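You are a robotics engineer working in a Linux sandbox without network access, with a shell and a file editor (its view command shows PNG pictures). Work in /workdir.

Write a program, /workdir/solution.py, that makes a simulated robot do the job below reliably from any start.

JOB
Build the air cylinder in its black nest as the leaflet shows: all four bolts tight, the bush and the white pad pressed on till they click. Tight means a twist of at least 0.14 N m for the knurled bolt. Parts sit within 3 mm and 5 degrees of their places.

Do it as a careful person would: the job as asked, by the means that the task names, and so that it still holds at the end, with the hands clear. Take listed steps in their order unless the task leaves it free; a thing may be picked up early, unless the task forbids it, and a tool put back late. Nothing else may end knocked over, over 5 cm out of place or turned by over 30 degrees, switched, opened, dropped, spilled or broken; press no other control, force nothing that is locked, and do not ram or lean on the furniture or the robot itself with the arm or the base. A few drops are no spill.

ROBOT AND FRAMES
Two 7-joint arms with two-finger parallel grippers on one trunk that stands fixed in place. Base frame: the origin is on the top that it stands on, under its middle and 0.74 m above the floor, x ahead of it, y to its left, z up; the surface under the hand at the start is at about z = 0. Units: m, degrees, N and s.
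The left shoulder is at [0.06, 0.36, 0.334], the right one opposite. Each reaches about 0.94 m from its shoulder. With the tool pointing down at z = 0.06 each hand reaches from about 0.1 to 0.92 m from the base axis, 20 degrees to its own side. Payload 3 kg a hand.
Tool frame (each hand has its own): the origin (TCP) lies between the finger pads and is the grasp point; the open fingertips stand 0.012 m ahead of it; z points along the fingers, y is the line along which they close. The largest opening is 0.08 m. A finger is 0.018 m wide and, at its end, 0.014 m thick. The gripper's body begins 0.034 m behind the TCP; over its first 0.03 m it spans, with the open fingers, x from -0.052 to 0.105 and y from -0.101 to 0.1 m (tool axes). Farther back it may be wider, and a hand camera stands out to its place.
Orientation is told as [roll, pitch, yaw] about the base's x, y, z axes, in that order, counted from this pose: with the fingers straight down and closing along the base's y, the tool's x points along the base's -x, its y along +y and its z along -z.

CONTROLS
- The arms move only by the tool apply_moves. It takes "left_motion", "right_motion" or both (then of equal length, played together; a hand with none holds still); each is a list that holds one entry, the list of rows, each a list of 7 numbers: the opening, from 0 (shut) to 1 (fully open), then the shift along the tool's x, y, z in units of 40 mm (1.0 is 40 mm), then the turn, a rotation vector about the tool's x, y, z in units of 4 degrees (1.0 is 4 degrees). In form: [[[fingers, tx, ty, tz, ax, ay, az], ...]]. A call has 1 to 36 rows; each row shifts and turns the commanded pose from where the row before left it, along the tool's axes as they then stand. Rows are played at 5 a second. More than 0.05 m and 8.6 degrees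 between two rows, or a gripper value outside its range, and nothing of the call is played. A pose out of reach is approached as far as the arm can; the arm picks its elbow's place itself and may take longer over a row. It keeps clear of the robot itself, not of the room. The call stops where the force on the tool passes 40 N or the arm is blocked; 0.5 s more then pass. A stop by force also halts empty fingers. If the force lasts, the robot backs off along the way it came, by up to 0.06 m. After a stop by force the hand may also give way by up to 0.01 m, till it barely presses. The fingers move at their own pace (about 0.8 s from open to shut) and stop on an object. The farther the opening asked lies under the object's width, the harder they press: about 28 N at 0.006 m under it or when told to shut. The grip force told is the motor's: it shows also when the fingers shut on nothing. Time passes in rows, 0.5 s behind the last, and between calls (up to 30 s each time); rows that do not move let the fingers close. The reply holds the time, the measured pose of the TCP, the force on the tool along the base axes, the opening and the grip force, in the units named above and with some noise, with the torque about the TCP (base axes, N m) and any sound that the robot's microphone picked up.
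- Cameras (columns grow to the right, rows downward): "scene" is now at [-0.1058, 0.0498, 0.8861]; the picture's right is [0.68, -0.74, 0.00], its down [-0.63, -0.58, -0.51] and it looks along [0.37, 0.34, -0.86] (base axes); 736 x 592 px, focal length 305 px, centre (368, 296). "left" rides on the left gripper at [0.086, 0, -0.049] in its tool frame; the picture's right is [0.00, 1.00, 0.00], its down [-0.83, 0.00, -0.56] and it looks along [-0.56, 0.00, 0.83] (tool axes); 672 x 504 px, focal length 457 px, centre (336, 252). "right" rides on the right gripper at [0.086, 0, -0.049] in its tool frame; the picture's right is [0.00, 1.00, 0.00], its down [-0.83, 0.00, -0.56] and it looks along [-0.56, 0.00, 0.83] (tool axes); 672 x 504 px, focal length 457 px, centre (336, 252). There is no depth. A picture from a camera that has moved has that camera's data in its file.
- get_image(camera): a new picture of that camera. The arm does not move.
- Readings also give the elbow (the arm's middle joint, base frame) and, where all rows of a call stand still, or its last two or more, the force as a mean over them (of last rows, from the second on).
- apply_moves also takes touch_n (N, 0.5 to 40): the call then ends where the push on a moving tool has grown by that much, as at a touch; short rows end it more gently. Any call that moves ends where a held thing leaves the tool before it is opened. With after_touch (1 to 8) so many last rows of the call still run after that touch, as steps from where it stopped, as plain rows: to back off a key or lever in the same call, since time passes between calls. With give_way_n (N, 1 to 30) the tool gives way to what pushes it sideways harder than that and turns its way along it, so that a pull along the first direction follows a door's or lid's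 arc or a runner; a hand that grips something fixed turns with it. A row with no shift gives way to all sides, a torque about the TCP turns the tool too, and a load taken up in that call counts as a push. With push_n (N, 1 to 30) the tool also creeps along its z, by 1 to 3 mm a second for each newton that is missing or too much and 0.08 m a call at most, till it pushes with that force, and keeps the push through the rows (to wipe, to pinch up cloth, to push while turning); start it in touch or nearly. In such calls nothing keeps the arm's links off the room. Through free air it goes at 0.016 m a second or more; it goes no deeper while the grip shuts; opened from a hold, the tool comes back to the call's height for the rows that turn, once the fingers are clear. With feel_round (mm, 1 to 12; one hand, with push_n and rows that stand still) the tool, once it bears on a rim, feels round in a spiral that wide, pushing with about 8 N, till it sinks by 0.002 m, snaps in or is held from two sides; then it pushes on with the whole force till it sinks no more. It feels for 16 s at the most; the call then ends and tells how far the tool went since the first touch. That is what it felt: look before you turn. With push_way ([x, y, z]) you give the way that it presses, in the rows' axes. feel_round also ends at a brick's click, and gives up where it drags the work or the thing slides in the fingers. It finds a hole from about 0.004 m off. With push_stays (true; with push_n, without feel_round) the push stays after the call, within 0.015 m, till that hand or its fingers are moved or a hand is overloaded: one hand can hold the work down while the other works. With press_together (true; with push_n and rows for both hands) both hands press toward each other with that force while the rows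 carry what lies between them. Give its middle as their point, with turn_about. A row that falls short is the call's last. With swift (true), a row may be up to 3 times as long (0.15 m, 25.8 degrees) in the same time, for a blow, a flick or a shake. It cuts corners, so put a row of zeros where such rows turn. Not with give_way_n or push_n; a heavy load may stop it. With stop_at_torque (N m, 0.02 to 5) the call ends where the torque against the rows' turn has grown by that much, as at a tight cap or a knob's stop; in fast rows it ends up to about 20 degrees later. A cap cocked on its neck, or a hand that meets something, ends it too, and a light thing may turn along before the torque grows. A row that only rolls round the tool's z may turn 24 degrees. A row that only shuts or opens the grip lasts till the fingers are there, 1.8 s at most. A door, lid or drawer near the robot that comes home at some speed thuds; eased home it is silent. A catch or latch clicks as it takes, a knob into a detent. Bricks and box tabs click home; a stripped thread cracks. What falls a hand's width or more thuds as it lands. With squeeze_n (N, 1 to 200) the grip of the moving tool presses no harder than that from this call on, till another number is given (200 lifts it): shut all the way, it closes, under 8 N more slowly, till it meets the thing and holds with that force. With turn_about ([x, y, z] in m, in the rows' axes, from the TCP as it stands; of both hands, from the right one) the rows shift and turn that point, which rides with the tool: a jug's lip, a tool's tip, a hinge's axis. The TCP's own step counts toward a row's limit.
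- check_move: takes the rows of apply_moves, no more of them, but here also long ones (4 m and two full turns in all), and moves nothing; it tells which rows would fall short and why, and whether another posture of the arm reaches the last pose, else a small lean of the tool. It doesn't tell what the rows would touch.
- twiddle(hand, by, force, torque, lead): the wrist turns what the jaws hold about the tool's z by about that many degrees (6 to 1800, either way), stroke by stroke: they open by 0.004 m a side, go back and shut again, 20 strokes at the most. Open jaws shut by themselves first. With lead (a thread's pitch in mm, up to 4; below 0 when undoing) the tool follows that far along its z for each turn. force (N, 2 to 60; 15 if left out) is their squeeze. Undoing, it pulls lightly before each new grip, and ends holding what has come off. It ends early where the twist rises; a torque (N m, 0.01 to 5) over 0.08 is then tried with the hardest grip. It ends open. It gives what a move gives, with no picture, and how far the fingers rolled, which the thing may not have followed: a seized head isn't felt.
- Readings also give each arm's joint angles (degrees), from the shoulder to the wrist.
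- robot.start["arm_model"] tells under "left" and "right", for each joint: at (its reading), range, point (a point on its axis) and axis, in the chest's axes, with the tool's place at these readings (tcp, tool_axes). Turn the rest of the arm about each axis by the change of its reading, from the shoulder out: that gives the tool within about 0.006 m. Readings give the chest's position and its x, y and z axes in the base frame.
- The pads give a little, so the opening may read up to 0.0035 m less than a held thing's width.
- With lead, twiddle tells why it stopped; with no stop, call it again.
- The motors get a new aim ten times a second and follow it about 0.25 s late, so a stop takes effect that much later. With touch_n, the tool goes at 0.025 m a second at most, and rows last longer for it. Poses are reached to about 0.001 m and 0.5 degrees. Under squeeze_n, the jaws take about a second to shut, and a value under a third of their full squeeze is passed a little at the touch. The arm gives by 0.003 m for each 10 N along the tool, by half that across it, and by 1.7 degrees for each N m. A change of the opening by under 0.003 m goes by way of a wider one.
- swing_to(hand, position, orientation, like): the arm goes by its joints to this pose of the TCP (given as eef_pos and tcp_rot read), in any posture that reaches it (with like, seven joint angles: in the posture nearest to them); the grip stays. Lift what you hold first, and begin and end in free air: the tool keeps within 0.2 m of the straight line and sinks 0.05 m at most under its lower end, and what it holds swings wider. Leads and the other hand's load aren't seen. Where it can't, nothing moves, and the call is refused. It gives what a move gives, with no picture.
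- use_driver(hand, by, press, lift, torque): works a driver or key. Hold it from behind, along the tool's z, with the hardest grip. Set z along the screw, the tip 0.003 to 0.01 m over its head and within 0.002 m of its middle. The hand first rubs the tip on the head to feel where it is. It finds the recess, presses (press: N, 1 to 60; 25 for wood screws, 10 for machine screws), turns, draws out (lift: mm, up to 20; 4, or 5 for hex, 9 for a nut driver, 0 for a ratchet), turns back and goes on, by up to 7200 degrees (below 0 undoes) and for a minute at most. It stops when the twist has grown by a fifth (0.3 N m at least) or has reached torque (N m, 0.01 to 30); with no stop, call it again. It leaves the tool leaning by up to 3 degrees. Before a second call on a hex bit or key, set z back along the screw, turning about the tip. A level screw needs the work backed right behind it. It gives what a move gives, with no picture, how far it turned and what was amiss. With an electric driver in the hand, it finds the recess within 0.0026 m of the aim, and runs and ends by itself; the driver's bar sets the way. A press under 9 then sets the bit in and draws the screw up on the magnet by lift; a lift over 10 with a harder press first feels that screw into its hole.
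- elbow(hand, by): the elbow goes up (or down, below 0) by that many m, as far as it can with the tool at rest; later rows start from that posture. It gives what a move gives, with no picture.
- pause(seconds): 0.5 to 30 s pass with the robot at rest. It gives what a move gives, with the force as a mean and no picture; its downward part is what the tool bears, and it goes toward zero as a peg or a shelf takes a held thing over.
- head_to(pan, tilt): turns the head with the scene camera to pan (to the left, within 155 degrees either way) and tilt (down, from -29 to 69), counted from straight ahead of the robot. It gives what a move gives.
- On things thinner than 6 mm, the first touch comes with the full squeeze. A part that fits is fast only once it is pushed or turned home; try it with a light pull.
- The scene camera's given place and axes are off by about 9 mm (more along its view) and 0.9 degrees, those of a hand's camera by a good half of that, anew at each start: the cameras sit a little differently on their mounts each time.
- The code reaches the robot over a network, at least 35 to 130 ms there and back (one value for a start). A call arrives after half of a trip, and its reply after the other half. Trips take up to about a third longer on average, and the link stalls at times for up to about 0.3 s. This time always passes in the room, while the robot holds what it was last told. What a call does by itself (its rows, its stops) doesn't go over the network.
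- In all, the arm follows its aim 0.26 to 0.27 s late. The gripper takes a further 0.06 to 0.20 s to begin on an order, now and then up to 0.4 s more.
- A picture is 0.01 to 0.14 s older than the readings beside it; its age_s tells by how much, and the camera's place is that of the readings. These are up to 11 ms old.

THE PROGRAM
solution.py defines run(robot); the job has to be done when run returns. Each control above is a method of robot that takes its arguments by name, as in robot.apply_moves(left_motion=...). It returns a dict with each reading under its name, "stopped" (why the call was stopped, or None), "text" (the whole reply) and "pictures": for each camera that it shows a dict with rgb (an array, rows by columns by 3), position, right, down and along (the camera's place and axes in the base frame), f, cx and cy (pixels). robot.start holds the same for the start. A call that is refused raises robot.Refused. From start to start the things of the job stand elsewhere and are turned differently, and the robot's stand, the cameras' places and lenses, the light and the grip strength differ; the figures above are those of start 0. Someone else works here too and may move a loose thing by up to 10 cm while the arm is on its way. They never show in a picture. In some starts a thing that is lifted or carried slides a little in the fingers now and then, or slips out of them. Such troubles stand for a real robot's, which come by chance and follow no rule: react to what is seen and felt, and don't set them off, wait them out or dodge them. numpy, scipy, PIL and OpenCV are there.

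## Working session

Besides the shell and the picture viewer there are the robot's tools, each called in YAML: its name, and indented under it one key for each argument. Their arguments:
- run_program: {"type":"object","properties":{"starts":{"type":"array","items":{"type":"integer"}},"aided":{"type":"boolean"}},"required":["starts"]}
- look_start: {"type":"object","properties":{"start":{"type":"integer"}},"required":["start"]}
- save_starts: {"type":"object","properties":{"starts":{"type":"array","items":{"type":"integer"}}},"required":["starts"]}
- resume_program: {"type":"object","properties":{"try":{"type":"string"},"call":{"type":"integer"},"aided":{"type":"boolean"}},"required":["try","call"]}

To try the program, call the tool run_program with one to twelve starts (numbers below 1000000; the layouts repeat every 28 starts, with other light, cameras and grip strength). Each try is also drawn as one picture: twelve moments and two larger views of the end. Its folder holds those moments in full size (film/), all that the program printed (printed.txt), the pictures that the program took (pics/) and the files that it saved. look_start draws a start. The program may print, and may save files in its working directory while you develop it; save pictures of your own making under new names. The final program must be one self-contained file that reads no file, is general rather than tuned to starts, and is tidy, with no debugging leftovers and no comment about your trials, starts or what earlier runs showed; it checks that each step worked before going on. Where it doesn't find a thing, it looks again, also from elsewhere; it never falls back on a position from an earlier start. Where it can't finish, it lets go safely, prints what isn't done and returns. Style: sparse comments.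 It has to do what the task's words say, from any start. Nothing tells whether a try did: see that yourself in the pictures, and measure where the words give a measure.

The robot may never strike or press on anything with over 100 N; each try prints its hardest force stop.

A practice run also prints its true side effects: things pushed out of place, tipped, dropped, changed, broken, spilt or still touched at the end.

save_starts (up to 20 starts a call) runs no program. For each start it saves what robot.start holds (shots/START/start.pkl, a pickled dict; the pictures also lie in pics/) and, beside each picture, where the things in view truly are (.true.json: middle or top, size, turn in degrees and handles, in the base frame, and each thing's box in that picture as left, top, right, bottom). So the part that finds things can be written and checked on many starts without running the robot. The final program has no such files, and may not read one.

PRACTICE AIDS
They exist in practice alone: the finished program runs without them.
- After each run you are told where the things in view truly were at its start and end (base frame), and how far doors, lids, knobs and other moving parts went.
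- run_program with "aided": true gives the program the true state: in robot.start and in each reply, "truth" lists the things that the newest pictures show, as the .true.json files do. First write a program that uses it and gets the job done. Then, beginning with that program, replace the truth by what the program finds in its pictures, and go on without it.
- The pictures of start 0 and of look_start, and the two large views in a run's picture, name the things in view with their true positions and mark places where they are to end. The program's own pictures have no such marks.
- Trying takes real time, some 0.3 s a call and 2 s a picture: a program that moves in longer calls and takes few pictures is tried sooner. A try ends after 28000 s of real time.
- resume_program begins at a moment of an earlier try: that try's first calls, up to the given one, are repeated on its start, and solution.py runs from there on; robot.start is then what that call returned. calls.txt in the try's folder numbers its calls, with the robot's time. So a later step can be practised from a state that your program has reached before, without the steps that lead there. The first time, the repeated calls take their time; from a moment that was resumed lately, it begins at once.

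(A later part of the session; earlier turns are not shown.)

```bash
cd /workdir; cat src/50_find.py src/60_plan.py
```

```text
# ---------------------------------------------------------------- finding things

# Each kind's colour, the height in mm at which its outline is sought, and the yaws to try.
LOOKS = {
    "leaflet": ("light", 3, np.arange(-10, 11)),
    "nest": ("dark", 7, np.arange(-90, 90, 6)),
    "rear head": ("blue", 23, np.arange(0, 90, 6)),
    "front head": ("light", 21, np.arange(0, 90, 6)),
    "bolt": ("dark", 121, [0]),
    "cushion ring": ("yellow", 9, [0]),
    "wiper ring": ("red", 8, [0]),
    "spring": ("green", 30, [0]),
    "bush": ("copper", 20, [0]),
    "magnet ring": ("dark", 8, [0]),
    "pad": ("light", 20, [0]),
    "barrel": ("light", 69, [0]),
    "piston": ("light", 13, [0]),
}
BOLT_FOOT = 6 * MM
CELL = 1.5 * MM


def unhidden(view, leaflets):
    """Pixels that show neither the robot nor a leaflet."""
    mask = view.open_pixels()
    for leaflet in leaflets:
        face = grid((0, 1.01), (-0.51, 0.52), 0.034)[..., [0, 1, 0]].reshape(-1, 3)
        face = leaflet.at + face * (LEAFLET_LEAN * LEAFLET_HEIGHT, LEAFLET_WIDTH, LEAFLET_HEIGHT) @ leaflet.axes.T
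        face = face[(face - view.eye) @ view.axes[:, 2] > 0.02]
        if len(face):
            cv2.fillConvexPoly(mask, cv2.convexHull(np.int32(view.project(face))), 0)
    return mask


def colour_share(views, name, points, leaflets=()):
    """The share of the views that have the colour at each point."""
    total, count = np.zeros((2, *points.shape[:-1]), np.float32)
    for view in views:
        pixels = view.project(points)
        shown = view.sample(unhidden(view, leaflets), pixels, cv2.INTER_NEAREST)
        total += shown * view.sample(view.colour(name), pixels)
        count += shown
    return total / np.maximum(count, min(len(views), 3) / 2 + 0.5)


def stencil(kind, yaw):
    """Weights that add up a colour inside the kind's outline and take it off around the outline."""
    shape = SHAPES[kind]
    reach = (int(shape.radius / CELL) + 5) * CELL
    points = grid((-reach, reach + CELL / 2), (-reach, reach + CELL / 2), CELL, LOOKS[kind][1] * MM) @ rz(yaw)
    face, outline = shape.holds(points), shape.bodies[0].holds(points, 0)
    around = ndimage.binary_dilation(outline, iterations=4) & ~outline
    return np.float32(face / face.sum() - around / around.sum())


def candidates(kind, views, xs, ys, leaflets=(), others=(), count=3, foot=0.0):
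    """Places within a range where a standing thing of that kind seems to be, as (merit, thing), best first."""
    colour, height, yaws = LOOKS[kind]
    points = grid(xs, ys, CELL, foot + height * MM)
    share = colour_share(views, colour, points, leaflets)
    response, best_yaw = np.zeros((2, *share.shape))
    for yaw in yaws:
        this = cv2.filter2D(share, -1, stencil(kind, yaw))
        best_yaw[this > response] = yaw
        response = np.maximum(response, this)
    for other in others:
        response[other.shape.bodies[0].holds(other.local(points) * (1, 1, 0), 5 * MM)] = 0
    found = []
    while len(found) < count and response.max() > 0.12:
        peak = np.unravel_index(response.argmax(), response.shape)
        turns = {"nest": (0, 180), "rear head": (0, 90, 180, 270)}.get(kind, (0,))
        guesses = [standing(kind, points[peak], best_yaw[peak] + turn, foot) for turn in turns]
        if kind == "rear head":
            port = MM * grid((-41, -31), (-4, 4.1), 1, 15)
            guesses = [max(guesses, key=lambda head: -colour_share(views, "wood", head.at + port @ head.axes.T).mean()
                           - colour_share(views, "blue", head.at + port @ head.axes.T).mean())]
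        doubts = level(3 * MM, (yaws[1] - yaws[0]) * 0.7 if len(yaws) > 1 else 0)
        thing, contrast = max((fit(guess, views, doubts, others) for guess in guesses), key=lambda pair: pair[1])
        found.append((response[peak] * contrast ** 2, thing))
        response[norm((points - thing.at)[..., :2]) < 1.5 * thing.shape.radius] = 0
    return sorted(found, key=lambda pair: -pair[0])


def is_gone(thing, view, others):
    """Whether the view shows bare wood where the thing should be."""
    reach = thing.shape.radius
    face = grid((-reach, reach), (-reach, reach), reach / 8, LOOKS[thing.kind][1] * MM)
    points = thing.at + face[thing.shape.holds(face)] @ thing.axes.T
    shown = view.shows(points)
    for other in others:
        shown[shown] = ~other.hides(points[shown], view.eye)
    return (shown.mean() > 0.7 and view.sample(view.colour("wood"), view.project(points[shown])).mean() > 0.7
            and fit(thing, [view], level(1.5 * MM), others)[1] < 0.22)


def table_edge(views):
    """How far to the left the table's wood is seen to go."""
    points = grid((0.1, 0.45), (0.4, 1.0), 2 * MM)
    wood = sum(view.sample(view.colour("wood") * view.open_pixels(), view.project(points)) > 0.8 for view in views)
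    rows = np.count_nonzero(wood, 0) > 20
    return points[0, np.argmin(np.append(rows, False)) - 1, 1] if rows[0] else 0.0


def clutter_heights(views, room):
    """For each cell of the table, how high things without a model may reach: up to where wood shows behind."""
    points = grid(*np.c_[FIELD_FROM, FIELD_TO][:2], VOXEL)
    woods = [np.uint8(view.colour("wood") > 0.5) * view.open_pixels() for view in views]
    woods = [cv2.erode(cv2.medianBlur(wood, 3), np.ones((5, 5))) for wood in woods]
    free = np.array([sum(view.sample(wood, view.project(points + z * UP), cv2.INTER_NEAREST)
                         for view, wood in zip(views, woods)) for z in np.arange(0, LEAFLET_HEIGHT, VOXEL)]) > 0
    heights = np.argmax(np.concatenate([free[:-2] & free[1:-1] & free[2:], np.ones_like(free[:1])]), 0) * VOXEL
    unseen = sum(view.sample(unhidden(view, room.leaflets), view.project(points), cv2.INTER_NEAREST)
                 * view.shows(points + 3 * VOXEL * UP) for view in views) < 2
    x, y = points[..., 0], points[..., 1]
    gap = replace(room, blocks=(*room.blocks, *ARM_FEET)).gap(points[..., None, :], 0)
    heights[unseen | (gap < 0.012) | (x < 0.03) | (y > room.left_wall - 0.04)] = 0
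    heights[(gap < 0.05) & ~ndimage.binary_opening(heights > 0, np.ones((2, 2)))] = 0
    for leaflet in room.leaflets:
        heights[unseen & (x > leaflet.at[0]) & (y < leaflet.at[1] - LEAFLET_WIDTH - 0.05)] = LEAFLET_HEIGHT
    return heights


def clutter_field(heights):
    """Distances to the clutter. Tall things are given more room, as leads may hang from them."""
    tall = ndimage.grey_dilation(ndimage.grey_opening(heights * (heights > 0.15), size=3), size=7)
    levels = np.arange(FIELD_FROM[2], FIELD_TO[2], VOXEL)
    taken = levels < np.maximum(heights, tall)[..., None]
    return np.float32((ndimage.distance_transform_edt(~taken) - 0.6) * VOXEL)


# ---------------------------------------------------------------- choosing grips and postures

# How far below its top, in mm, the fingertips take each part, and how wide it is there.
HOLDS = {"rear head": (12, 58), "cushion ring": (5, 26), "barrel": (22, 38), "piston": (24, 10),
         "magnet ring": (7.5, 28), "spring": (16, 21.5), "front head": (12, 58), "bush": (8, 24),
         "bolt": (14, 17.6), "wiper ring": (7.5, 20), "pad": (11, 22)}
PORT_HEIGHT, PORT_ROOM = 0.012, 0.007
FINGER_PLAY, STROKE_PLAY = 0.012, 0.005
FINGER_END = vec(0.009, 0.014, TIP)
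HOVER = 0.07
RELAY_COST, COST_LIMIT = 2.0, 30.0


@dataclass(eq=False)
class Grip:
    """A part as it sits in the tool frame, and how far the fingers are open around it."""
    held: Thing
    opening: float
    cost: float = 0.0

    def tool_for(self, thing, spin):
        axes = rz(spin) @ thing.axes @ self.held.axes.T
        return thing.middle - axes @ self.held.middle, axes

    @cached_property
    def approaches(self):
        """A low part may also stand to one side, for a finger to push it to the middle."""
        room = (FULL_OPENING - self.opening) / 2
        return [self] + [Grip(self.held.shifted(vec(0, aside, 0)), self.opening + 2 * abs(aside), self.cost + 2.5)
                         for aside in (room / 2, -room / 2, room, -room) if self.held.is_low and abs(aside) > 4 * MM]


def grip_at(part, tip, axes, cost):
    return Grip(part.in_tool(tip - TIP * axes[:, 2], axes), HOLDS[part.kind][1] * MM + FINGER_PLAY, cost)


@cache
def standing_grips(kind, depth):
    height, inset, found = SHAPES[kind].height, min(depth / 2, TIP), []
    turns = range(0, 360, 90) if kind == "rear head" else [0]
    offsets = [0] if kind == "bolt" else vec(0, 1, -1) * (0.012 if "head" in kind else 3.5 * MM)
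    for turn, pitch, offset in itertools.product(turns, range(-60, 61, 6), offsets):
        axes, over_port = tool_axes(turn, pitch), turn % 180 > 0
        corner = inset * np.cos(np.radians(pitch)) + 7.5 * MM * abs(np.sin(np.radians(pitch)))
        contact = max(min(height - depth + corner, height - 2.5 * MM), corner + 1.5 * MM)
        tip = PORT_HEIGHT * UP - PORT_ROOM * axes[:, 2] if over_port else contact * UP + inset * axes[:, 2]
        cost = 0.5 * over_port + 0.2 * bool(pitch) + abs(pitch) / 40 + bool(offset)
        found.append(grip_at(standing(kind, (0, 0)), tip + offset * rz(turn)[:, 0], axes, cost))
    return sorted(found, key=lambda grip: grip.cost)


def grips(part):
    """The ways to hold a part, the plainest first."""
    depth = HOLDS[part.kind][0] * MM
    if part.tilt < 20:
        return standing_grips(part.kind, depth)
    below_top = {"bolt": 7 * MM, "bush": 4 * MM, "piston": 0.06}.get(part.kind, min(depth, part.shape.height / 2))
    contact, found = part.top - below_top * part.axis, []
    for turn, pitch in itertools.product((0, 180), range(-54, 55, 6)):
        axes = tool_axes(part.yaw + turn, pitch)
        inset = (contact[2] - part.floor - 1.5 * MM - FINGER_END[0] * abs(axes[2, 0])) / -axes[2, 2]
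        found.append(grip_at(part, contact + min(inset, 5 * MM) * axes[:, 2], axes, abs(pitch) / 80))
    return sorted(found, key=lambda grip: grip.cost)


def fingertip_holds(part):
    """The ways to bear on a low part with a corner of the shut fingers."""
    spot = vec(part.middle[:2], 2 * part.middle[2] - part.floor)
    for pitch, roll in itertools.product(range(-42, 43, 12), (8, -8, 16, -16, 22, -22)):
        axes = tool_axes(0, pitch) @ turned(vec(roll, 0, 0))
        yield Grip(part.in_tool(spot + axes @ (FINGER_END * np.sign(axes[2])), axes), 0, abs(roll) / 20)


@dataclass(eq=False)
class Site:
    """Where a part is taken or put: the heights that the hand may come down from, the better first,
    the work that the fingers may come close to, and how far the part is to be turned either way or drawn along."""
    thing: Thing
    rises: tuple
    work: tuple = ()
    spins: tuple = ()
    sweep: float = 0.0
    slide: tuple = (0.0, 0.0, 0.0)


@dataclass
class Stance:
    """A tool pose at a site, reached straight down from a posture that lies higher by the rise."""
    hand: str
    grip: Grip
    site: Site
    at: np.ndarray
    axes: np.ndarray
    rise: float
    posture: np.ndarray
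    cost: float

    def gap(self, thing):
        """How near the arm comes to a thing."""
        balls = hand_balls(self.hand, self.grip.opening)
        links = arm_balls(self.hand, lowered(self.hand, self.posture[None], self.rise)[-1, 0])
        centres, radii = np.vstack([placed(balls, self.at, self.axes), links]), np.r_[balls[:, 3], ARM_R]
        return (block_gaps(thing.blocks(), np.linspace(centres, centres + self.site.slide, 9)).min(-1) - radii).min()


def followed(hand, q, ats, axes):
    """The postures that an arm goes through as its tool follows some poses."""
    passed = []
    for at, goal in zip(ats, axes):
        for _ in range(2):
            J, (p, R) = jacobian(hand, q), tool_pose(hand, q)
            error = np.c_[at - p, np.cross(R, goal, axis=-2).sum(-1) / 2]
            q = q + np.degrees(J.swapaxes(1, 2) @ np.linalg.solve(J @ J.swapaxes(1, 2) + 1e-5 * np.eye(6),
                                                                  error[..., None]))[..., 0]
        passed.append(q)
    return np.array(passed)


def lowered(hand, q, drop):
    at, axes = tool_pose(hand, q[0])
    return followed(hand, q, between(at, at - drop * UP, 0.025), itertools.repeat(axes))


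def strain(q):
    """A cost that grows near the joints' limits and away from the plain elbow-up posture."""
    room = np.minimum(q - np.maximum(Q_MIN, (-180, -180, -180, 34, -180, -180, -360)), Q_MAX - q)
    room = (room * (1, 1, 1, 1.6, 1, 1, 0.7)).min(-1)
    cost = 3 * np.clip(1 - room / 20, 0, 1) ** 2 + np.abs(q[..., 2]) / 90 + np.abs(q[..., 4]) / 150
    return np.where(room > 4, cost + 1.5 * (q[..., 5] < 5), np.inf)


def crowding(gap, enough):
    return np.where(gap >= 0, 2 * np.clip(1 - gap / enough, 0, 1) ** 2, np.inf)


def cramp(hand, room, grip, site, ats, axes):
    """The cost of the hand's nearness to other things, for each row of poses."""
    balls = hand_balls(hand, grip.opening)
    centres = placed(balls, ats, axes)
    close = np.min([centres[..., 2], *np.moveaxis(block_gaps(site.work, centres), -1, 0)], (0, 2)) - balls[:, 3]
    gap = np.minimum(room.gap(centres, balls[:, 3]).min(1), close[:, balls[:, 2] < -0.035].min(1))
    blocked = close.min(1) < MM * bool(site.sweep)
    if grip.opening and abs(grip.held.middle[1]) > 3 * MM:
        pushed = site.thing.middle * (1, 1, 0) - grip.held.middle[1] * axes[:, 0, :, 1]
        blocked |= block_gaps([*room.blocks, *site.work], pushed).min(-1) < HOLDS[site.thing.kind][1] * MM / 2
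    return np.where(blocked, np.inf, crowding(gap - 3 * MM, 0.015))


def best_stance(hand, room, grip, site, limit=COST_LIMIT):
    """The cheapest stance with that grip; None if none is under the limit."""
    spins = site.spins or np.arange(0, 360, site.thing.symmetry or 7.5)
    middle = int(np.ceil(site.sweep / 13 + norm(site.slide) / 0.02))
    shares = np.linspace(-1, 1, 2 * middle + 1)
    ats, axes = grip.tool_for(site.thing, np.add.outer(spins, shares * site.sweep))
    if limit <= grip.cost or axes[0, 0, 2, 2] > -0.4:
        return None
    ats, best = ats + np.outer(np.maximum(shares, 0), site.slide), None
    cramps = cramp(hand, room, grip, site, ats, axes)
    for (extra, rise), k in itertools.product(enumerate(site.rises), np.argsort(cramps)):
        cost, pose = grip.cost + cramps[k] + 1.5 * extra, (ats[k, middle], axes[k, middle])
        q = postures(hand, pose[0] + rise * UP, pose[1], 3.0) if cost < limit else np.zeros((0, 7))
        q = q[cost + strain(q) + 0.2 < limit]
        if not len(q):
            continue
        passed = lowered(hand, q, rise)
        costs = cost + room.dislike(q) + np.abs(np.diff(passed, axis=0)).max((0, 2)) / 20
        swept = [followed(hand, passed[-1], ats[k, middle::way], axes[k, middle::way])[-1] for way in (1, -1) if middle]
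        passed = np.array([passed[0], passed[len(passed) // 2], passed[-1], *swept])
        costs += strain(passed).max(0) * (2 if site.sweep else 1)
        passed, costs = passed[:, costs < limit], costs[costs < limit]
        if len(costs):
            costs += crowding(room.spare(hand, passed).min(0), 0.025)
            if costs.min() < limit:
                limit = costs.min()
                best = Stance(hand, grip, site, *pose, rise, passed[0, costs.argmin()], limit)
    return best


@dataclass
class Move:
    """One carry of a part, or without a put, a draw along the table. Its cost includes what has to follow."""
    take: Stance
    put: Stance = None
    cost: float = 0.0


class Planner:
    """Plans the moves of one part, in the rooms that the two arms have."""

    def __init__(self, rooms, work):
        self.rooms, self.work, self.known = rooms, work, {}

    def site(self, thing):
        near = block_gaps(self.work, thing.middle * (1, 1, 0)) < 0
        clear = max([0, *np.array(self.work)[near, 6] - thing.floor]) + 0.015
        low = HOVER if thing.kind == "bolt" else HOLDS[thing.kind][0] * MM + 0.018
        return Site(thing, sorted({max(HOVER, clear), max(low, clear)}, reverse=True), self.work)

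    def stance(self, hand, grip, site, limit):
        stance, tried = self.known.get((hand, grip, site.thing), (None, 0))
        if not stance and limit > tried:
            stance = best_stance(hand, self.rooms[hand], grip, site, limit)
            self.known[hand, grip, site.thing] = stance, limit
        return stance if stance and stance.cost < limit else None

    def lift(self, hand, grip, site, limit):
        best = None
        for approach in grip.approaches:
            best = self.stance(hand, approach, site, best.cost if best else limit) or best
        return best

    def lifts(self, part, limit):
        """The ways to take a part, as (grip, stance)."""
        site = self.site(part)
        for grip, hand in itertools.product(grips(part), HANDS):
            if take := self.lift(hand, grip, site, limit):
                limit = min(limit, take.cost + 3) if part.tilt < 20 else limit
                yield grip, take

    def is_handy(self, part, limit):
        site = self.site(part)
        return any(self.stance(hand, grip, site, limit) for grip in grips(part) if grip.cost < 1 for hand in HANDS)

    def direct(self, part, goal, limit=COST_LIMIT):
        best, site = None, self.site(part)
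        for grip, hand in itertools.product(grips(part), HANDS):
            put = self.stance(hand, grip, goal, limit - grip.cost)
            if take := put and self.lift(hand, grip, site, limit - put.cost):
                limit = take.cost + put.cost
                best = Move(take, put, limit)
        return best

    def relay(self, part, spots, goal=None, limit=COST_LIMIT):
        """To the one of the free spots from which the goal is reached best."""
        lifts, best = sorted(self.lifts(part, limit - RELAY_COST), key=lambda lift: lift[1].cost), None
        for spot in spots if lifts else ():
            cost, site = RELAY_COST + spot.tilt % 90 / 6, self.site(spot)
            if goal and part.tilt < 20:
                onward = self.direct(spot, goal, limit - cost - lifts[0][1].cost)
                cost += onward.cost if onward else np.inf
            for grip, take in lifts:
                if put := self.stance(take.hand, grip, site, limit - cost - take.cost):
                    limit = cost + take.cost + put.cost
                    best = Move(take, put, limit)
        return best

    def slides(self, part):
        """Short ways along the table to where a part can be taken."""
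        floor = replace(self.rooms["left"], blocks=(*self.rooms["left"].blocks, *self.work))
        slides = [length * rz(angle)[0] for length in (0.1, 0.06, 0.03) for angle in range(0, 360, 20)]
        gaps = [floor.gap(np.linspace(0, slide, 9)[:, None] + vec(part.middle[:2], MM), 0) for slide in slides]
        for gap, slide in sorted(zip(gaps, slides), key=lambda pair: 0.2 * norm(pair[1]) - min(pair[0][-1], 0.07)):
            if gap.min() >= min(gap[0], part.shape.radius + 5 * MM) and self.is_handy(part.shifted(slide), 6):
                yield slide

    def draw(self, part, slide):
        best, site = None, replace(self.site(part), spins=range(0, 360, 15), slide=slide)
        for hold, hand in itertools.product(fingertip_holds(part), HANDS):
            best = best_stance(hand, self.rooms[hand], hold, site, best.cost if best else 8) or best
        return best and Move(best)


def turning_stance(rooms, site, heading, depth, sweeps):
    """The stance for the longest strokes on a bolt that lies in that heading from the rod."""
    best, limit = None, COST_LIMIT
    for sweep, grip, hand in itertools.product(sweeps, standing_grips("bolt", depth), HANDS):
        spins = [heading + side + aside for side in (0, 180) for aside in range(sweep - 50, 51 - sweep, 10)]
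        grip = Grip(grip.held, grip.opening - FINGER_PLAY + STROKE_PLAY, 4 * grip.cost + 100 / sweep)
        if stance := best_stance(hand, rooms[hand], grip, replace(site, spins=spins, sweep=sweep), limit):
            best, limit = stance, stance.cost
    return best


def free_spots(room, part, ys):
    """Some places on the table, well apart, with room for a part and the hand.

    A part that has fallen over is turned a quarter back there; a low one may be left to tip the rest of the way."""
    points = grid((0.16, 0.47), ys, 0.01).reshape(-1, 1, 3)
    gap = room.gap(points + 5 * MM * UP, part.shape.radius)
    merit = np.minimum(gap, 0.04) + 0.5 * np.minimum(room.gap(points + 0.1 * UP, 0), 0.13)
    merit[gap < 0.015] = 0
    spots = []
    while len(spots) < 10 and merit.max() > 0:
        spots.append(points[merit.argmax(), 0])
        merit[norm(points[:, 0] - spots[-1]) < 0.07] = 0
    tilts = 90 * (part.tilt > 135) + (vec(0, 10, 18) if part.is_low and part.tilt > 20 else vec(0))
    poses = [resting(part.kind, spot, 0, tilt) for tilt in tilts for spot in spots]
    return [pose.moved(vec(0, 0, 0, yaw * UP)) for pose in poses for yaw in range(0, pose.symmetry or 1, 30)]
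```

```bash
cd /workdir; cat src/70_arm.py
```

```text
# ---------------------------------------------------------------- driving an arm

class Arm:
    """One arm with its gripper and camera. The readings are shared with the other arm."""

    def __init__(self, robot, hand, readings):
        self.robot, self.hand, self.readings = robot, hand, readings
        self.opening, self.held, self.held_width, self.clicked = FULL_OPENING, None, 0.0, False
        self.aim, self.aim_axes, self.clear_height = self.at, self.axes, 0.0
        self.lens, self.bias = np.zeros(6), []
        self.goal, self.shunned = self.q, []

    @property
    def q(self):
        return vec(self.readings[self.hand + "_joint angles"])

    @property
    def at(self):
        return vec(self.readings[self.hand + "_eef_pos"])

    @property
    def axes(self):
        return Rotation.from_euler("xyz", self.readings[self.hand + "_tcp_rot"], degrees=True).as_matrix() @ DOWN

    @property
    def width(self):
        return self.readings[self.hand + "_width"]

    @property
    def touched(self):
        return bool(self.readings["stopped"])

    @property
    def load(self):
        return self.held.carried(self.at, self.axes)

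    def balls(self):
        return np.c_[arm_balls(self.hand, self.q), ARM_R]

    def call(self, control, **arguments):
        reply = getattr(self.robot, control)(**arguments)
        self.readings.update(reply)
        self.clicked |= any(sound in str(reply.get("heard")) for sound in ("snap", "click"))
        if reply["stopped"] or "push_n" in arguments:
            self.aim = self.at
            if not {"touch_n", "push_n"} & arguments.keys() or norm(turn_of(self.axes.T @ self.aim_axes)) > 1.5:
                self.aim_axes = self.axes
        if self.held and self.width < self.held_width - 3.5 * MM:
            self.aim, self.aim_axes = self.at, self.axes
            raise Dropped(f"the {self.held.kind} has left the fingers")
        return reply

    def play(self, rows, **options):
        """Rows of an opening, a shift and a turn. Tells whether they ran to their end."""
        rows = np.array(rows) / vec(FULL_OPENING, [0.04] * 3, [4] * 3)
        return not self.call("apply_moves", **{self.hand + "_motion": [rows.tolist()]}, **options)["stopped"]

    def go(self, at, axes=None, speed=0.1, **options):
        """Straight to a pose; tells whether the way was free."""
        axes = self.aim_axes if axes is None else axes
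        shift, turn = (at - self.aim) @ self.aim_axes, turn_of(self.aim_axes.T @ axes)
        count = min(int(max(norm(shift) / speed * 5, norm(turn) / 6)) + 1, 36)
        self.aim, self.aim_axes = at, axes
        free = self.play([vec(self.opening, shift @ turned(turn * k / count) / count, turn / count)
                          for k in range(count)], **options)
        if norm(self.at - self.aim) > (4 * MM if "touch_n" in options else 0.012):
            self.aim, self.aim_axes, free = self.at, self.axes, False
        return free

    def fall_short(self):
        self.aim, self.aim_axes = self.at, self.axes
        self.shunned.append(self.goal)
        raise Trouble(f"the {self.hand} arm cannot get where it should")

    def rise(self, **options):
        """Back up to where the last swing ended."""
        return self.aim[2] >= self.clear_height or self.go(vec(self.aim[:2], self.clear_height), **options)

    def push(self, force, seconds=1.0, **options):
        way = (-UP @ self.aim_axes).tolist()
        self.play([vec(self.opening, np.zeros(6))] * int(5 * seconds), push_n=force, push_way=way, **options)

    def grip(self, opening):
        if min(opening, FULL_OPENING) != self.opening:
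            self.opening = min(opening, FULL_OPENING)
            self.play([vec(self.opening, np.zeros(6))] * 2)

    def stroke(self, about, sweep, pace, torque, count=1):
        """Turns what stands between the fingers clockwise about an upright line, from one side of the present
        pose to the other. Tells how far, and whether the twist reached that torque."""
        at, axes, wide = self.aim, self.aim_axes, self.opening
        play = partial(self.play, turn_about=((about - at) * (1, 1, 0) @ axes).tolist(), swift=pace > 8)

        def rows(opening, angle=0):
            steps = int(np.ceil(abs(angle) / (pace if angle > 0 else max(pace, 8)))) or 1
            return [vec(opening, -axes[2] * angle / steps * 0.005 * MM, -axes[2] * angle / steps)] * steps

        def regrip(angle):
            return rows(wide) + rows(wide, -angle) + rows(wide) + rows(0)

        play(regrip(sweep)[1:])
        if play(rows(0, 2 * sweep) + (regrip(2 * sweep) + rows(0, 2 * sweep)) * (count - 1), stop_at_torque=torque):
            play(rows(wide) + rows(wide, -sweep))
            return 2 * sweep * count, False
        angle = sweep - turn_of(self.axes @ axes.T)[2]
        self.play(rows(wide) * 2)
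        self.go(at, axes)
        return angle, True

    def swing(self, goal, room):
        """By a clear path of short joint moves to a posture. It plans anew where the arm strays from the path."""
        fingers = [[0, side * (self.width / 2 + 9 * MM), z, 14 * MM] for side in (1, -1) for z in (0, -0.02)]
        balls = np.vstack([PALM * vec(SIDE[self.hand], 1), fingers] + ([self.held.balls()[::2]] if self.held else []))

        def spare(q, margin):
            centres = placed(balls, *tool_pose(self.hand, q))
            gap = np.minimum(room.gap(centres, balls[:, 3]), (centres[..., 2] - balls[:, 3]).min(-1))
            return np.minimum(room.spare(self.hand, q), (gap - margin) * 0.015 / margin)

        self.goal, self.clear_height = goal, 0.0
        for last in (False, False, True):
            path = (find_path(self.hand, self.q, goal, partial(spare, margin=0.035), 0)
                    or find_path(self.hand, self.q, goal, partial(spare, margin=0.022), 200)
                    or find_path(self.hand, self.q, goal, partial(spare, margin=0.012), 900))
            if not path:
                self.fall_short()
            steps = []
            for start, node in zip([self.q, *path], path):
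                elbow = link_frames(self.hand, between(start, node, 3))[0][:, 3]
                count = int(max(norm(np.diff(elbow, axis=0)).sum() / 0.07, np.abs(node - start).max() / 45)) + 1
                steps += list(np.linspace(start, node, count + 1)[1:])
            if all(self.stride(q) < 0.02 or last for q in steps):
                break
        self.clear_height = self.aim[2]

    def stride(self, q, halvings=2):
        """To a posture nearby; tells how far the links end from it.

        What the robot refuses is done in halves, and at last in a straight line."""
        at, axes = tool_pose(self.hand, q)
        angles = Rotation.from_matrix(axes @ DOWN).as_euler("xyz", degrees=True)
        try:
            if not self.call("swing_to", hand=self.hand, position=at.tolist(), orientation=angles.tolist(),
                             like=q.tolist())["stopped"]:
                self.aim, self.aim_axes = at, axes
        except self.robot.Refused:
            for half in ((self.q + q) / 2, q) if halvings else ():
                self.stride(half, halvings - 1)
            if not halvings:
                self.go(at, axes)
        if norm(self.at - at) > 0.012:
            self.fall_short()
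        return norm(arm_balls(self.hand, self.q) - arm_balls(self.hand, q))[np.nonzero(BALL_LINK > 2)].max()

    def picture(self, others):
        self.call("pause", seconds=0.5)
        picture = self.robot.get_image(camera=self.hand)["pictures"][self.hand]
        self.bias.append(picture["position"] - self.at - self.axes @ CAMERA_AT)
        picture = dict(picture, position=picture["position"] - np.median(self.bias, 0))
        return View(picture, self.lens, self.width, np.vstack([others, self.balls()[:len(BALL_R)]]))
```

```bash
cd /workdir; sed -n 1,420p src/80_job.py
```

```text
# ---------------------------------------------------------------- the job

@dataclass
class Step:
    """A part, the built thing that it is aimed at, and heights of its foot in mm:
    where it first meets the work, where the hand lets go, and where it ends."""
    kind: str
    guide: str
    meets: float
    release: float
    seat: float
    corner: int = None

    @property
    def name(self):
        return self.kind if self.corner is None else f"{self.kind} {self.corner + 1}"

    @property
    def falls(self):
        return self.release > self.seat

    @property
    def clicks(self):
        return self.kind in ("bush", "pad")

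    @property
    def offset(self):
        return np.zeros(3) if self.corner is None else vec(BOLT_HOLES[self.corner], 0) * MM


STEPS = [
    Step("rear head", "nest", 18, 8, 8),
    Step("cushion ring", "rear head", 30, 28.6, 22),
    Step("barrel", "rear head", 32, 26, 26),
    Step("piston", "barrel", 96, 32, 32),
    Step("magnet ring", "piston", 144, 110, 46),
    Step("spring", "piston", 144, 84, 55),
    Step("front head", "barrel", 144, 90, 90),
    Step("bush", "piston", 144, 100, 100),
    *[Step("bolt", "front head", 112, 24, 24, corner) for corner in range(4)],
    Step("wiper ring", "piston", 144, 132, 121),
    Step("pad", "piston", 144, 132, 132),
]
ATTEMPTS = 12
SEEN = 0.24

# A bolt's foot when it is home, its turn on the way there, and twists in N m: to run it down, then to tighten it.
BOLT_HOME, BOLT_TURN = 18 * MM, 2160
RUN_DOWN_TWIST, TIGHT_TWISTS = 0.1, (0.21, 0.21, 0.19, 0.17, 0.16, 0.15, 0.15)


class Job:
    def __init__(self, robot):
        readings = dict(robot.start)
        self.arms = {hand: Arm(robot, hand, readings) for hand in HANDS}
        front = max((arm.balls() @ (1, 0, 0, 1)).max() for arm in self.arms.values())
        self.base = Room(1.0, front + 0.02, blocks=(block((0.55, 0), LEAFLET_HEIGHT + 0.02, (0.3, 1)),))
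        self.fixtures, self.loose, self.lost, self.built = [], [], [], {}
        self.reachable, self.taken, self.retries, self.turned = set(), None, 0, {}

    # ------------------------------------------------------------ getting about and looking

    def others(self, *without):
        return [thing for thing in (*self.fixtures, *self.loose, *self.built.values()) if thing not in without]

    def other_arm(self, hand):
        return self.arms[HANDS[hand == "left"]]

    def room(self, hand, *without, other_posture=PARKED):
        balls = np.c_[arm_balls(self.other_arm(hand).hand, other_posture), ARM_R + 0.01]
        blocks = [part for thing in self.others(*without) for part in thing.blocks()]
        caution = min(sum(len(arm.shunned) for arm in self.arms.values()), 2) * 1.5 * MM
        blocks += [zone + block((0, 0), caution, radius=caution) for zone in FOOT_ZONES]
        return replace(self.base, blocks=(*self.base.blocks, *blocks), balls=np.vstack([MAST, balls]),
                       shunned=self.arms[hand].shunned)

    def swing(self, hand, posture):
        arm, other = self.arms[hand], self.other_arm(hand)
        if np.abs(other.q - PARKED).max() > 6:
            other.swing(PARKED, self.room(other.hand, other_posture=arm.q))
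        arm.swing(posture, self.room(hand))

    def miss(self, part):
        if part in self.loose:
            self.loose.remove(part)
            self.lost.append(part)

    def look(self, hand):
        """A picture. Parts that it shows to have left their places are noted as lost."""
        arm = self.arms[hand]
        view = arm.picture(np.vstack([MAST, self.other_arm(hand).balls()]))
        for part in list(self.loose):
            if is_gone(part, view, self.others(part) + ([arm.load] if arm.held else [])):
                self.miss(part)
        return view

    def viewpoint(self, hand, eye, yaw, pitch):
        """The cost of bringing the camera to a place, and the posture for it."""
        room, axes = self.room(hand), tool_axes(yaw, pitch)
        at, balls = eye - axes @ CAMERA_AT, hand_balls(hand, FULL_OPENING)
        q = postures(hand, at, axes, 4.0)
        if not len(q) or room.gap(placed(balls, at, axes), balls[:, 3]) < 0.02:
            return np.inf, None
        cost = strain(q) + room.dislike(q) + crowding(room.spare(hand, q), 0.02) + norm(q - self.arms[hand].q) / 90
        return cost.min(), q[cost.argmin()]

    def views_from(self, hand, places):
        """Pictures from those of the camera places (x, y, z, yaw, pitch) that the arm reaches."""
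        views = []
        for *eye, yaw, pitch in places:
            cost, posture = self.viewpoint(hand, eye, yaw, pitch)
            if np.isfinite(cost):
                with suppress(Trouble):
                    self.swing(hand, posture)
                    views.append(self.look(hand))
        return views

    def views_of(self, point, count, distance, pitches=(8, 34, 54)):
        """Pictures of a point from several sides."""
        places = [vec(point - distance * (tool_axes(yaw, pitch) @ CAMERA_AXES)[:, 2], yaw, pitch)
                  for yaw in range(-180, 180, 30) for pitch in pitches]
        views = []
        for _ in range(count):
            options = [(self.viewpoint(hand, place[:3], *place[3:])[0], hand, place) for hand in HANDS for place in places]
            _, hand, place = min(options, key=lambda option: option[0] + 1.5 * (self.arms[option[1]].at[2] > 0.6))
            self.arms[hand].grip(FULL_OPENING)
            views += self.views_from(hand, [place])
            places = [other for other in places if norm((other - place)[:3]) > 0.3 * distance]
        return views

    def survey(self):
        for arm in self.arms.values():
            arm.go(arm.at + vec(-0.3 * max(arm.at[0] - 0.4, 0), 0, 0.1))
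        views = self.views_from("left", [(0.28, 0.32, 0.48, 0, 34)])
        self.base.left_wall = (self.arms["left"].balls() @ (0, 1, 0, 1)).max()
        for x, yaw, pitch in (0.34, -60, 5), (0.3, 20, 24), (0.25, 0, 34):
            self.base.left_wall = wall = max(table_edge(views) - 0.01, self.base.left_wall)
            views += self.views_from("left", [(x, wall - 0.165, 0.45, yaw, pitch)])
        views += self.views_from("left", [(0.37, wall - 0.36, 0.44, 0, 44), (0.34, wall - 0.56, 0.42, 60, 5),
                                          (0.25, 0.12, 0.48, 0, 34)])
        views += self.views_from("right", [(0.3, -0.42, 0.5, 0, 34), (0.25, -0.1, 0.48, 0, 34),
                                           (0.32, 0.2, 0.48, 0, 34), (0.34, 0.22, 0.42, -40, 5),
                                           (0.39, 0.1, 0.44, 20, 44), (0.36, 0, 0.42, 70, 5)])
        calibrate(views, [arm.lens for arm in self.arms.values()])
        wall = table_edge(views) + 2 * MM
        nest = candidates("nest", views, (0.05, 0.6), (-0.3, wall))[0][1]
        leaflet = candidates("leaflet", views, (0.3, 0.65), (nest.at[1] - 0.35, wall))[0][1]
        self.base = Room(wall, leaflet.at[0] + LEAFLET_DEPTH, (leaflet,))
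        self.built = {"nest": nest}
        for kind in list(LOOKS)[2:]:
            count = sum(step.kind == kind for step in STEPS)
            found = candidates(kind, views, (0.02, 0.62), (nest.at[1] - 0.52, wall), (leaflet,), self.others(),
                               count + 2, BOLT_FOOT * (kind == "bolt"))
            self.loose += [pair[1] for pair in found[:count]]
        bolts = np.array([thing.at for thing in self.loose if thing.kind == "bolt"])
        row = np.linalg.svd(bolts - bolts.mean(0))[2][0]
        self.fixtures = [standing("bolt block", bolts.mean(0), np.degrees(np.arctan2(row[1], row[0])))]
        self.base.clutter = clutter_field(clutter_heights(views, replace(self.room("left"), balls=MAST)))

    def search(self, part, step):
        """Finds a lost part again."""
        views = []
        for distance, reach in (0.32, 0.14), (0.45, 0.3):
            views += self.views_of(part.middle * (1, 1, 0), 3, distance)
            seated, contrast = fit(self.place_of(step, step.seat), views, level(1.5 * MM), self.others())
            if part.kind == step.kind and contrast > 0.3:
                self.lost.remove(part)
                self.built[step.name] = seated
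                return
            xs, ys = part.middle[:2, None] + (-reach, reach)
            found = candidates(part.kind, views, xs, ys, self.base.leaflets, self.others(), 4,
                               BOLT_FOOT * (part.kind == "bolt"))
            if found and found[0][0] > 0.03:
                self.lost.remove(part)
                self.loose.append(found[0][1])
                return
        raise Trouble(f"the {part.kind} is nowhere to be seen")

    # ------------------------------------------------------------ planning

    def place_of(self, step, height):
        guide, square = self.built[step.guide], self.built.get("rear head", self.built["nest"])
        return standing(step.kind, guide.top + guide.axes @ step.offset, square.yaw, height * MM)

    def work(self, *without):
        return [part for built in self.built.values() if built not in without for part in built.blocks()]

    def goal(self, step):
        top = max(built.top[2] for built in self.built.values())
        return Site(self.place_of(step, step.release), tuple(top - step.release * MM + vec(0.035, 0.015)), self.work())

    def planner(self, *without):
        return Planner({hand: self.room(hand, *without, *self.built.values()) for hand in HANDS}, self.work())

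    def movable(self):
        return [part for part in self.loose if part.kind != "bolt"]

    def spots(self, part):
        room = replace(self.room("left", part), balls=MAST)
        return free_spots(room, part, (self.built["nest"].at[1] - 0.33, room.left_wall))

    def forestall(self, step):
        """A move that takes a later part away from the nest before the growing work shuts it in."""
        nest = self.built["nest"]
        for part in set(self.movable()) - self.reachable:
            earlier = itertools.takewhile(lambda other: other.kind != part.kind, STEPS)
            work = [standing(other.kind, nest.at + other.offset, nest.yaw, other.seat * MM) for other in earlier]
            then = Planner(self.planner(*self.movable()).rooms, [b for thing in (nest, *work) for b in thing.blocks()])
            if part.kind == step.kind or norm(part.at - nest.at) > 0.15 or any(then.lifts(part, 7)):
                self.reachable.add(part)
            elif move := self.planner(part).relay(part, [spot for spot in self.spots(part) if then.is_handy(spot, 3)]):
                return move
        return None

    def plan(self, step):
        """The next move: the part to its place, or to a better spot, or a part that is in the way to a free one."""
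        goal, parts = self.goal(step), [part for part in self.loose if part.kind == step.kind]

        def best_move(part, limit, *without):
            ways = self.planner(part, *without)
            direct = ways.direct(part, goal, limit) if part.tilt < 20 or part.kind in ("bolt", "bush") else None
            spots = [] if part.kind == "bolt" else self.spots(part)
            return ways.relay(part, spots, goal, direct.cost - 0.5 if direct else limit) or direct

        move = None
        for part in parts:
            move = best_move(part, move.cost if move else COST_LIMIT) or move
        part = move.take.site.thing if move else parts[0]
        move = (self.make_room(part, best_move(part, move.cost - 6 if move else COST_LIMIT, *self.movable())) or move
                or self.extricate(part) or self.make_room(part, self.extricate(part, *self.movable())))
        if not move:
            raise Trouble(f"no arm gets at the {step.kind}")
        return move

    def make_room(self, part, wanted):
        """A move that takes another part out of the way of the wanted one."""
        def gap(thing):
            return min(stance.gap(thing) for stance in (wanted.take, wanted.put) if stance)

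        for other in sorted(self.movable(), key=gap) if wanted else ():
            if other is not part and gap(other) < 0.012:
                if move := self.planner(other).relay(other, [spot for spot in self.spots(other) if gap(spot) > 0.025]):
                    return move
        return None

    def extricate(self, part, *without):
        """A move that draws a part out of a tight place: with a fingertip, or with a bolt in its hole."""
        ways = self.planner(part, *without)
        bolts = [bolt for bolt in self.loose if bolt.kind == "bolt" and bolt.tilt < 20]
        for slide in itertools.islice(ways.slides(part), 5):
            move = ways.draw(part, slide)
            if not move and bolts and part.shape.is_bored and part.tilt < 20:
                bolt = min(bolts, key=lambda bolt: norm(bolt.at - part.at))
                hooks = self.planner(part, bolt, *without)
                for axes in (np.eye(3), *rz(np.arange(0, 360, 15)) @ ry(40.0)):
                    site = replace(hooks.site(Thing("bolt", part.top - 5 * MM * axes[:, 2], axes)), slide=slide)
                    move = hooks.direct(bolt, site, move.cost if move else COST_LIMIT) or move
            if move:
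                return move
        return None

    def plan_held(self, arm, step, give_up):
        """A stance for a part that is still in the hand: at its place if it is to go there, else at a free spot."""
        ways, grip = self.planner(), Grip(arm.held, arm.width + FINGER_PLAY)
        spots = [self.taken] if arm.held.kind == "bolt" else self.spots(self.taken)
        choices = [[self.goal(step)] * (arm.held.kind == step.kind), [ways.site(spot) for spot in spots]]
        for sites in choices[::-1 if give_up else 1]:
            best = None
            for site in sites:
                best = ways.stance(arm.hand, grip, site, best.cost if best else COST_LIMIT) or best
            if best:
                return best
        raise Trouble(f"there is no place for the {arm.held.kind}")

    # ------------------------------------------------------------ handling

    def locate(self, thing, view, shift, others=()):
        """Corrects a resting thing's place from a view; tells whether that shows it."""
        turn = min(0.1 / thing.size, 6) * bool(thing.symmetry)
        seen, contrast = fit(thing, [view], level(shift, turn), [*self.others(thing), *others])
        if contrast > SEEN:
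            thing.at, thing.axes = seen.at, seen.axes
        return contrast > SEEN

    def approach(self, stance):
        """Brings the fingers down around a loose part, aiming by sight."""
        arm, part = self.arms[stance.hand], stance.site.thing
        planned, low = replace(part), min(HOLDS[part.kind][0] * MM + 0.012, stance.rise)
        arm.grip(FULL_OPENING)
        self.swing(arm.hand, stance.posture)
        for height, shift in (low, 4 * MM), (0, 2 * MM):
            view = self.look(arm.hand)
            if not self.locate(part, view, shift) and arm.opening:
                self.miss(part)
            if self.lost:
                raise Trouble(f"the {self.lost[0].kind} is no longer where it was")
            turn = part.axes @ planned.axes.T
            at, axes = part.at + turn @ (stance.at - planned.at), turn @ stance.axes
            arm.opening = stance.grip.opening
            arm.go(vec(at[:2], arm.aim[2]), axes)
            arm.go(at + height * UP, axes, touch_n=4)
            if arm.at[2] > at[2] + 1.1 * height + 2 * MM:
                if arm.touched:
                    self.miss(part)
                arm.fall_short()
        return arm, part

    def take(self, stance):
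        arm, part = self.approach(stance)
        held = part.in_tool(arm.at, arm.axes)
        held.at[1] -= held.middle[1]
        arm.grip(0)
        if abs(arm.width + MM - HOLDS[part.kind][1] * MM) > 3 * MM:
            self.miss(part)
            raise Trouble(f"the fingers did not get the {part.kind}")
        self.loose.remove(part)
        self.taken, arm.held, arm.held_width = part, held, arm.width
        arm.rise(speed=0.05)
        self.measure_held(arm, self.look(arm.hand))

    def draw(self, stance):
        arm, part = self.approach(stance)
        arm.push(4)
        arm.go(arm.aim + stance.site.slide, speed=0.02, push_n=4, push_way=(-arm.aim_axes[2]).tolist())
        part.at = part.at + stance.site.slide
        self.miss(part)
        arm.rise()

    def hook(self, stance):
        arm, bolt = self.arms[stance.hand], stance.site.thing
        part = min(self.loose, key=lambda thing: norm(thing.at - bolt.at))
        planned = part.at
        self.swing(arm.hand, stance.posture)
        for height in (0.02, 0):
            view = self.look(arm.hand)
            if not self.locate(part, view, 4 * MM, [self.measure_held(arm, view)]):
                self.miss(part)
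                raise Trouble(f"the {part.kind} is no longer where it was")
            at, axes = self.pose_for(stance, bolt.shifted(part.at - planned + height * UP))
            arm.go(vec(at[:2], arm.aim[2]), axes)
            arm.go(at, axes, touch_n=3)
        part.at = part.at + stance.site.slide
        self.miss(part)
        arm.go(at + stance.site.slide, axes, touch_n=5)
        arm.rise()

    def measure_held(self, arm, view):
        held = fit_held(arm.held.carried(view.tcp, view.tool), view, self.others())
        arm.held = held.in_tool(view.tcp, view.tool)
        return held

    def pose_for(self, stance, goal):
        """The tool pose, near the present one, that has the held part at a goal."""
        arm = self.arms[stance.hand]
        if norm(arm.held.middle - stance.grip.held.middle) > 6 * MM or arm.held.axis @ stance.grip.held.axis < 0.997:
            raise Trouble(f"the {goal.kind} has slid in the fingers")
        held = arm.held.carried(arm.aim, arm.aim_axes)
        upright = Rotation.align_vectors(goal.axis, held.axis)[0].as_matrix()
        yaw = Thing(goal.kind, held.at, upright @ held.axes).yaw
        axes = rz(wrap(goal.yaw - yaw, 90) * goal.shape.is_square) @ upright @ arm.aim_axes
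        return goal.at - axes @ arm.held.at, axes

    def let_go(self, arm):
        arm.held = None
        arm.grip(arm.width + 0.008)

    def set_down(self, stance):
        arm, spot = self.arms[stance.hand], stance.site.thing
        self.swing(arm.hand, stance.posture)
        self.measure_held(arm, self.look(arm.hand))
        at, axes = self.pose_for(stance, spot)
        arm.go(vec(at[:2], arm.aim[2]), axes)
        if not arm.go(at + 8 * MM * UP, axes, touch_n=4):
            raise Trouble(f"the {spot.kind} met something above the table")
        arm.go(at - 6 * MM * UP, axes, speed=0.01, touch_n=3)
        self.let_go(arm)
        self.loose.append(spot)
        arm.rise()
        arm.grip(FULL_OPENING)
        if spot.tilt or not self.locate(spot, self.look(arm.hand), 4 * MM):
            self.miss(spot)

    def insert(self, step, stance):
        """Aims the held part by sight and lowers it to where it is let go."""
        arm = self.arms[stance.hand]
        self.swing(arm.hand, stance.posture)
        for above in (8, 4):
            view = self.look(arm.hand)
            self.locate(self.built[step.guide], view, 2 * MM, [self.measure_held(arm, view)])
            at, axes = self.pose_for(stance, self.place_of(step, step.meets + above))
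            arm.go(vec(at[:2], max(arm.aim[2], at[2])), axes)
            if not arm.go(at, axes, touch_n=5):
                raise Trouble(f"the {step.name} met something above its place")
        arm.clicked = False
        for _ in range(4):
            arm.go(arm.aim + ((step.release - 5 * (not step.falls)) * MM - arm.load.at[2]) * UP, speed=0.02, touch_n=6)
            if arm.clicked or arm.load.at[2] < (step.release + (5 if step.clicks else 2.2)) * MM:
                return arm
            self.measure_held(arm, self.look(arm.hand))
            if arm.load.tilt > 4 or norm((arm.load.at - self.place_of(step, 0).at)[:2]) > 4 * MM:
                break
            arm.push(10, feel_round=3)
        raise Trouble(f"the {step.name} does not go in")

    def press(self, arm, step):
        """Presses a part that has just been let go home with the fingertips' lowest edge."""
        edge = vec(FINGER_END[0] * np.clip(-20 * arm.aim_axes[2, 0], -1, 1), 0, TIP)
        at = self.place_of(step, step.seat).top - arm.aim_axes @ edge
        arm.go(vec(arm.aim[:2], at[2] + 0.018))
        arm.grip(0.013 if step.kind == "bush" else 0)
        arm.go(at + 0.015 * UP)
        arm.go(at - 5 * MM * UP, speed=0.015, touch_n=4)
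        for force in (15, 25, 30) if step.clicks else (5,):
            if not arm.clicked:
                arm.push(force)
        return arm.at[2] < at[2] + 2 * MM

    def put(self, step, stance):
        arm = self.insert(step, stance)
        for force in (10, 18) if step.clicks and not arm.clicked else () if step.falls else (10,):
```

```bash
cd /workdir; sed -n '421,$p' src/80_job.py
```

```text
            arm.push(force)
        if step.kind == "cushion ring":
            arm.go(arm.aim + 0.7 * MM * UP)
        self.let_go(arm)
        part = self.place_of(step, step.seat)
        self.lost.append(part)
        home = self.press(arm, step) if step.kind == "cushion ring" or step.clicks and not arm.clicked else True
        arm.rise()
        arm.grip(FULL_OPENING)
        if step.kind in ("magnet ring", "spring"):
            views = self.views_of(part.top, 1, 0.3 - part.top[2], (34,))
            fit(part, views, level(2 * MM), self.others())
        elif not home or not self.locate(part, self.look(arm.hand), 1.5 * MM):
            raise Trouble(f"the {step.name} is not seen in its place")
        self.lost.remove(part)
        self.built[step.name] = part

    # ------------------------------------------------------------ the bolts

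    def reach_bolt(self, step, depth, sweeps):
        """Brings the open fingers around a bolt's head."""
        bolt = self.built[step.name]
        site = Site(standing("bolt", bolt.at, 0, BOLT_HOME), (0.04, 0.028), self.work(bolt))
        heading = self.built["front head"].yaw + np.degrees(np.arctan2(step.offset[1], step.offset[0]))
        stance = turning_stance(self.planner().rooms, site, heading, depth, sweeps)
        if not stance:
            raise Trouble(f"no arm can turn the {step.name}")
        arm = self.arms[stance.hand]
        arm.grip(FULL_OPENING)
        self.swing(arm.hand, stance.posture)
        if not self.locate(bolt, self.look(arm.hand), 1.5 * MM):
            raise Trouble(f"the {step.name} is not seen in its place")
        at = stance.at + (bolt.at - site.thing.at) * (1, 1, 0)
        arm.grip(stance.grip.opening)
        if not arm.go(at, stance.axes, touch_n=5):
            raise Trouble(f"the hand met something above the {step.name}")
        return arm, bolt, stance.site.sweep

    def run_down(self, step, short=0):
        """Screws a bolt in till it bears, or till it is so many degrees short of that."""
        arm, bolt, sweep = self.reach_bolt(step, 9 * MM, (50, 40, 30, 20))
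        stops = 0
        while (left := BOLT_TURN - self.turned[step.name]) > (short + 2 * sweep if short else -720):
            count = 3 if left - short > 6 * sweep + 100 else 1
            angle, stopped = arm.stroke(bolt.at, sweep, 25, RUN_DOWN_TWIST, count)
            self.turned[step.name] += angle
            bolt.at[2] = BOLT_HOME + max(left - angle, 0) / 360 * MM
            stops += stopped
            if stopped and (left < 400 or stops > 2):
                break
        arm.rise()

    def tighten(self, step):
        """Tells how far the bolt turned before it took the full twist."""
        arm, bolt, sweep = self.reach_bolt(step, 13 * MM, (20,))
        total = 0
        for twist in TIGHT_TWISTS:
            angle, stopped = arm.stroke(bolt.at, sweep, 2.5, twist)
            total += angle
            if stopped:
                arm.rise()
                return total
        raise Trouble(f"the {step.name} does not get tight")

    def fasten(self, bolts):
        """Crosswise, with the first bolt held back so that the head stays level; then round till none yields."""
        self.turned = {step.name: 0 for step in bolts}
        self.persist(self.run_down, bolts[0], 60)
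        for step in (*bolts[1:], bolts[0]):
            self.persist(self.run_down, step)
        for _ in range(5):
            if max(self.persist(self.tighten, step) for step in bolts) < 12:
                return

    # ------------------------------------------------------------ the steps

    def retreat(self):
        """After a mishap the hand goes back up. It leaves behind what it has lost, or what has stuck fast."""
        for arm in self.arms.values():
            with suppress(Dropped):
                if arm.held and arm.width > arm.held_width - 3.5 * MM and arm.rise(touch_n=10):
                    continue
            if arm.held:
                self.lost.append(arm.load)
            if not arm.opening:
                self.let_go(arm)
            arm.rise()

    def persist(self, action, *arguments):
        for attempt in range(ATTEMPTS):
            try:
                return action(*arguments)
            except Trouble as trouble:
                print(f"{trouble}")
                self.retreat()
                if attempt == ATTEMPTS - 1:
                    raise

    def advance(self, step):
        """Makes one move toward having the step's part in place."""
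        holder = next((arm for arm in self.arms.values() if arm.held), None)
        if holder:
            self.retries += 1
            stance = self.plan_held(holder, step, self.retries > 3)
        else:
            while self.lost:
                self.search(self.lost[0], step)
            if step.name in self.built:
                return None
            move, self.retries = self.forestall(step) or self.plan(step), 0
            if not move.put:
                return self.draw(move.take)
            self.take(move.take)
            stance = move.put
        if stance.site.thing.at[2] == step.release * MM:
            self.put(step, stance)
        elif any(stance.site.slide):
            self.hook(stance)
        else:
            self.set_down(stance)

    def do(self, step):
        for _ in range(ATTEMPTS):
            if step.name not in self.built:
                self.persist(self.advance, step)
        if step.name not in self.built:
            raise Trouble(f"the {step.name} cannot be brought to its place")
        if step.corner == 3:
            self.fasten([other for other in STEPS if other.kind == "bolt"])

    def finish(self):
        for arm in self.arms.values():
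            with suppress(Trouble):
                if arm.held:
                    self.set_down(self.plan_held(arm, STEPS[0], True))
                self.swing(arm.hand, PARKED)


def run(robot):
    job = Job(robot)
    job.survey()
    try:
        for step in STEPS:
            job.do(step)
    except Trouble as trouble:
        print(f"Not finished: {trouble}")
    job.finish()
```

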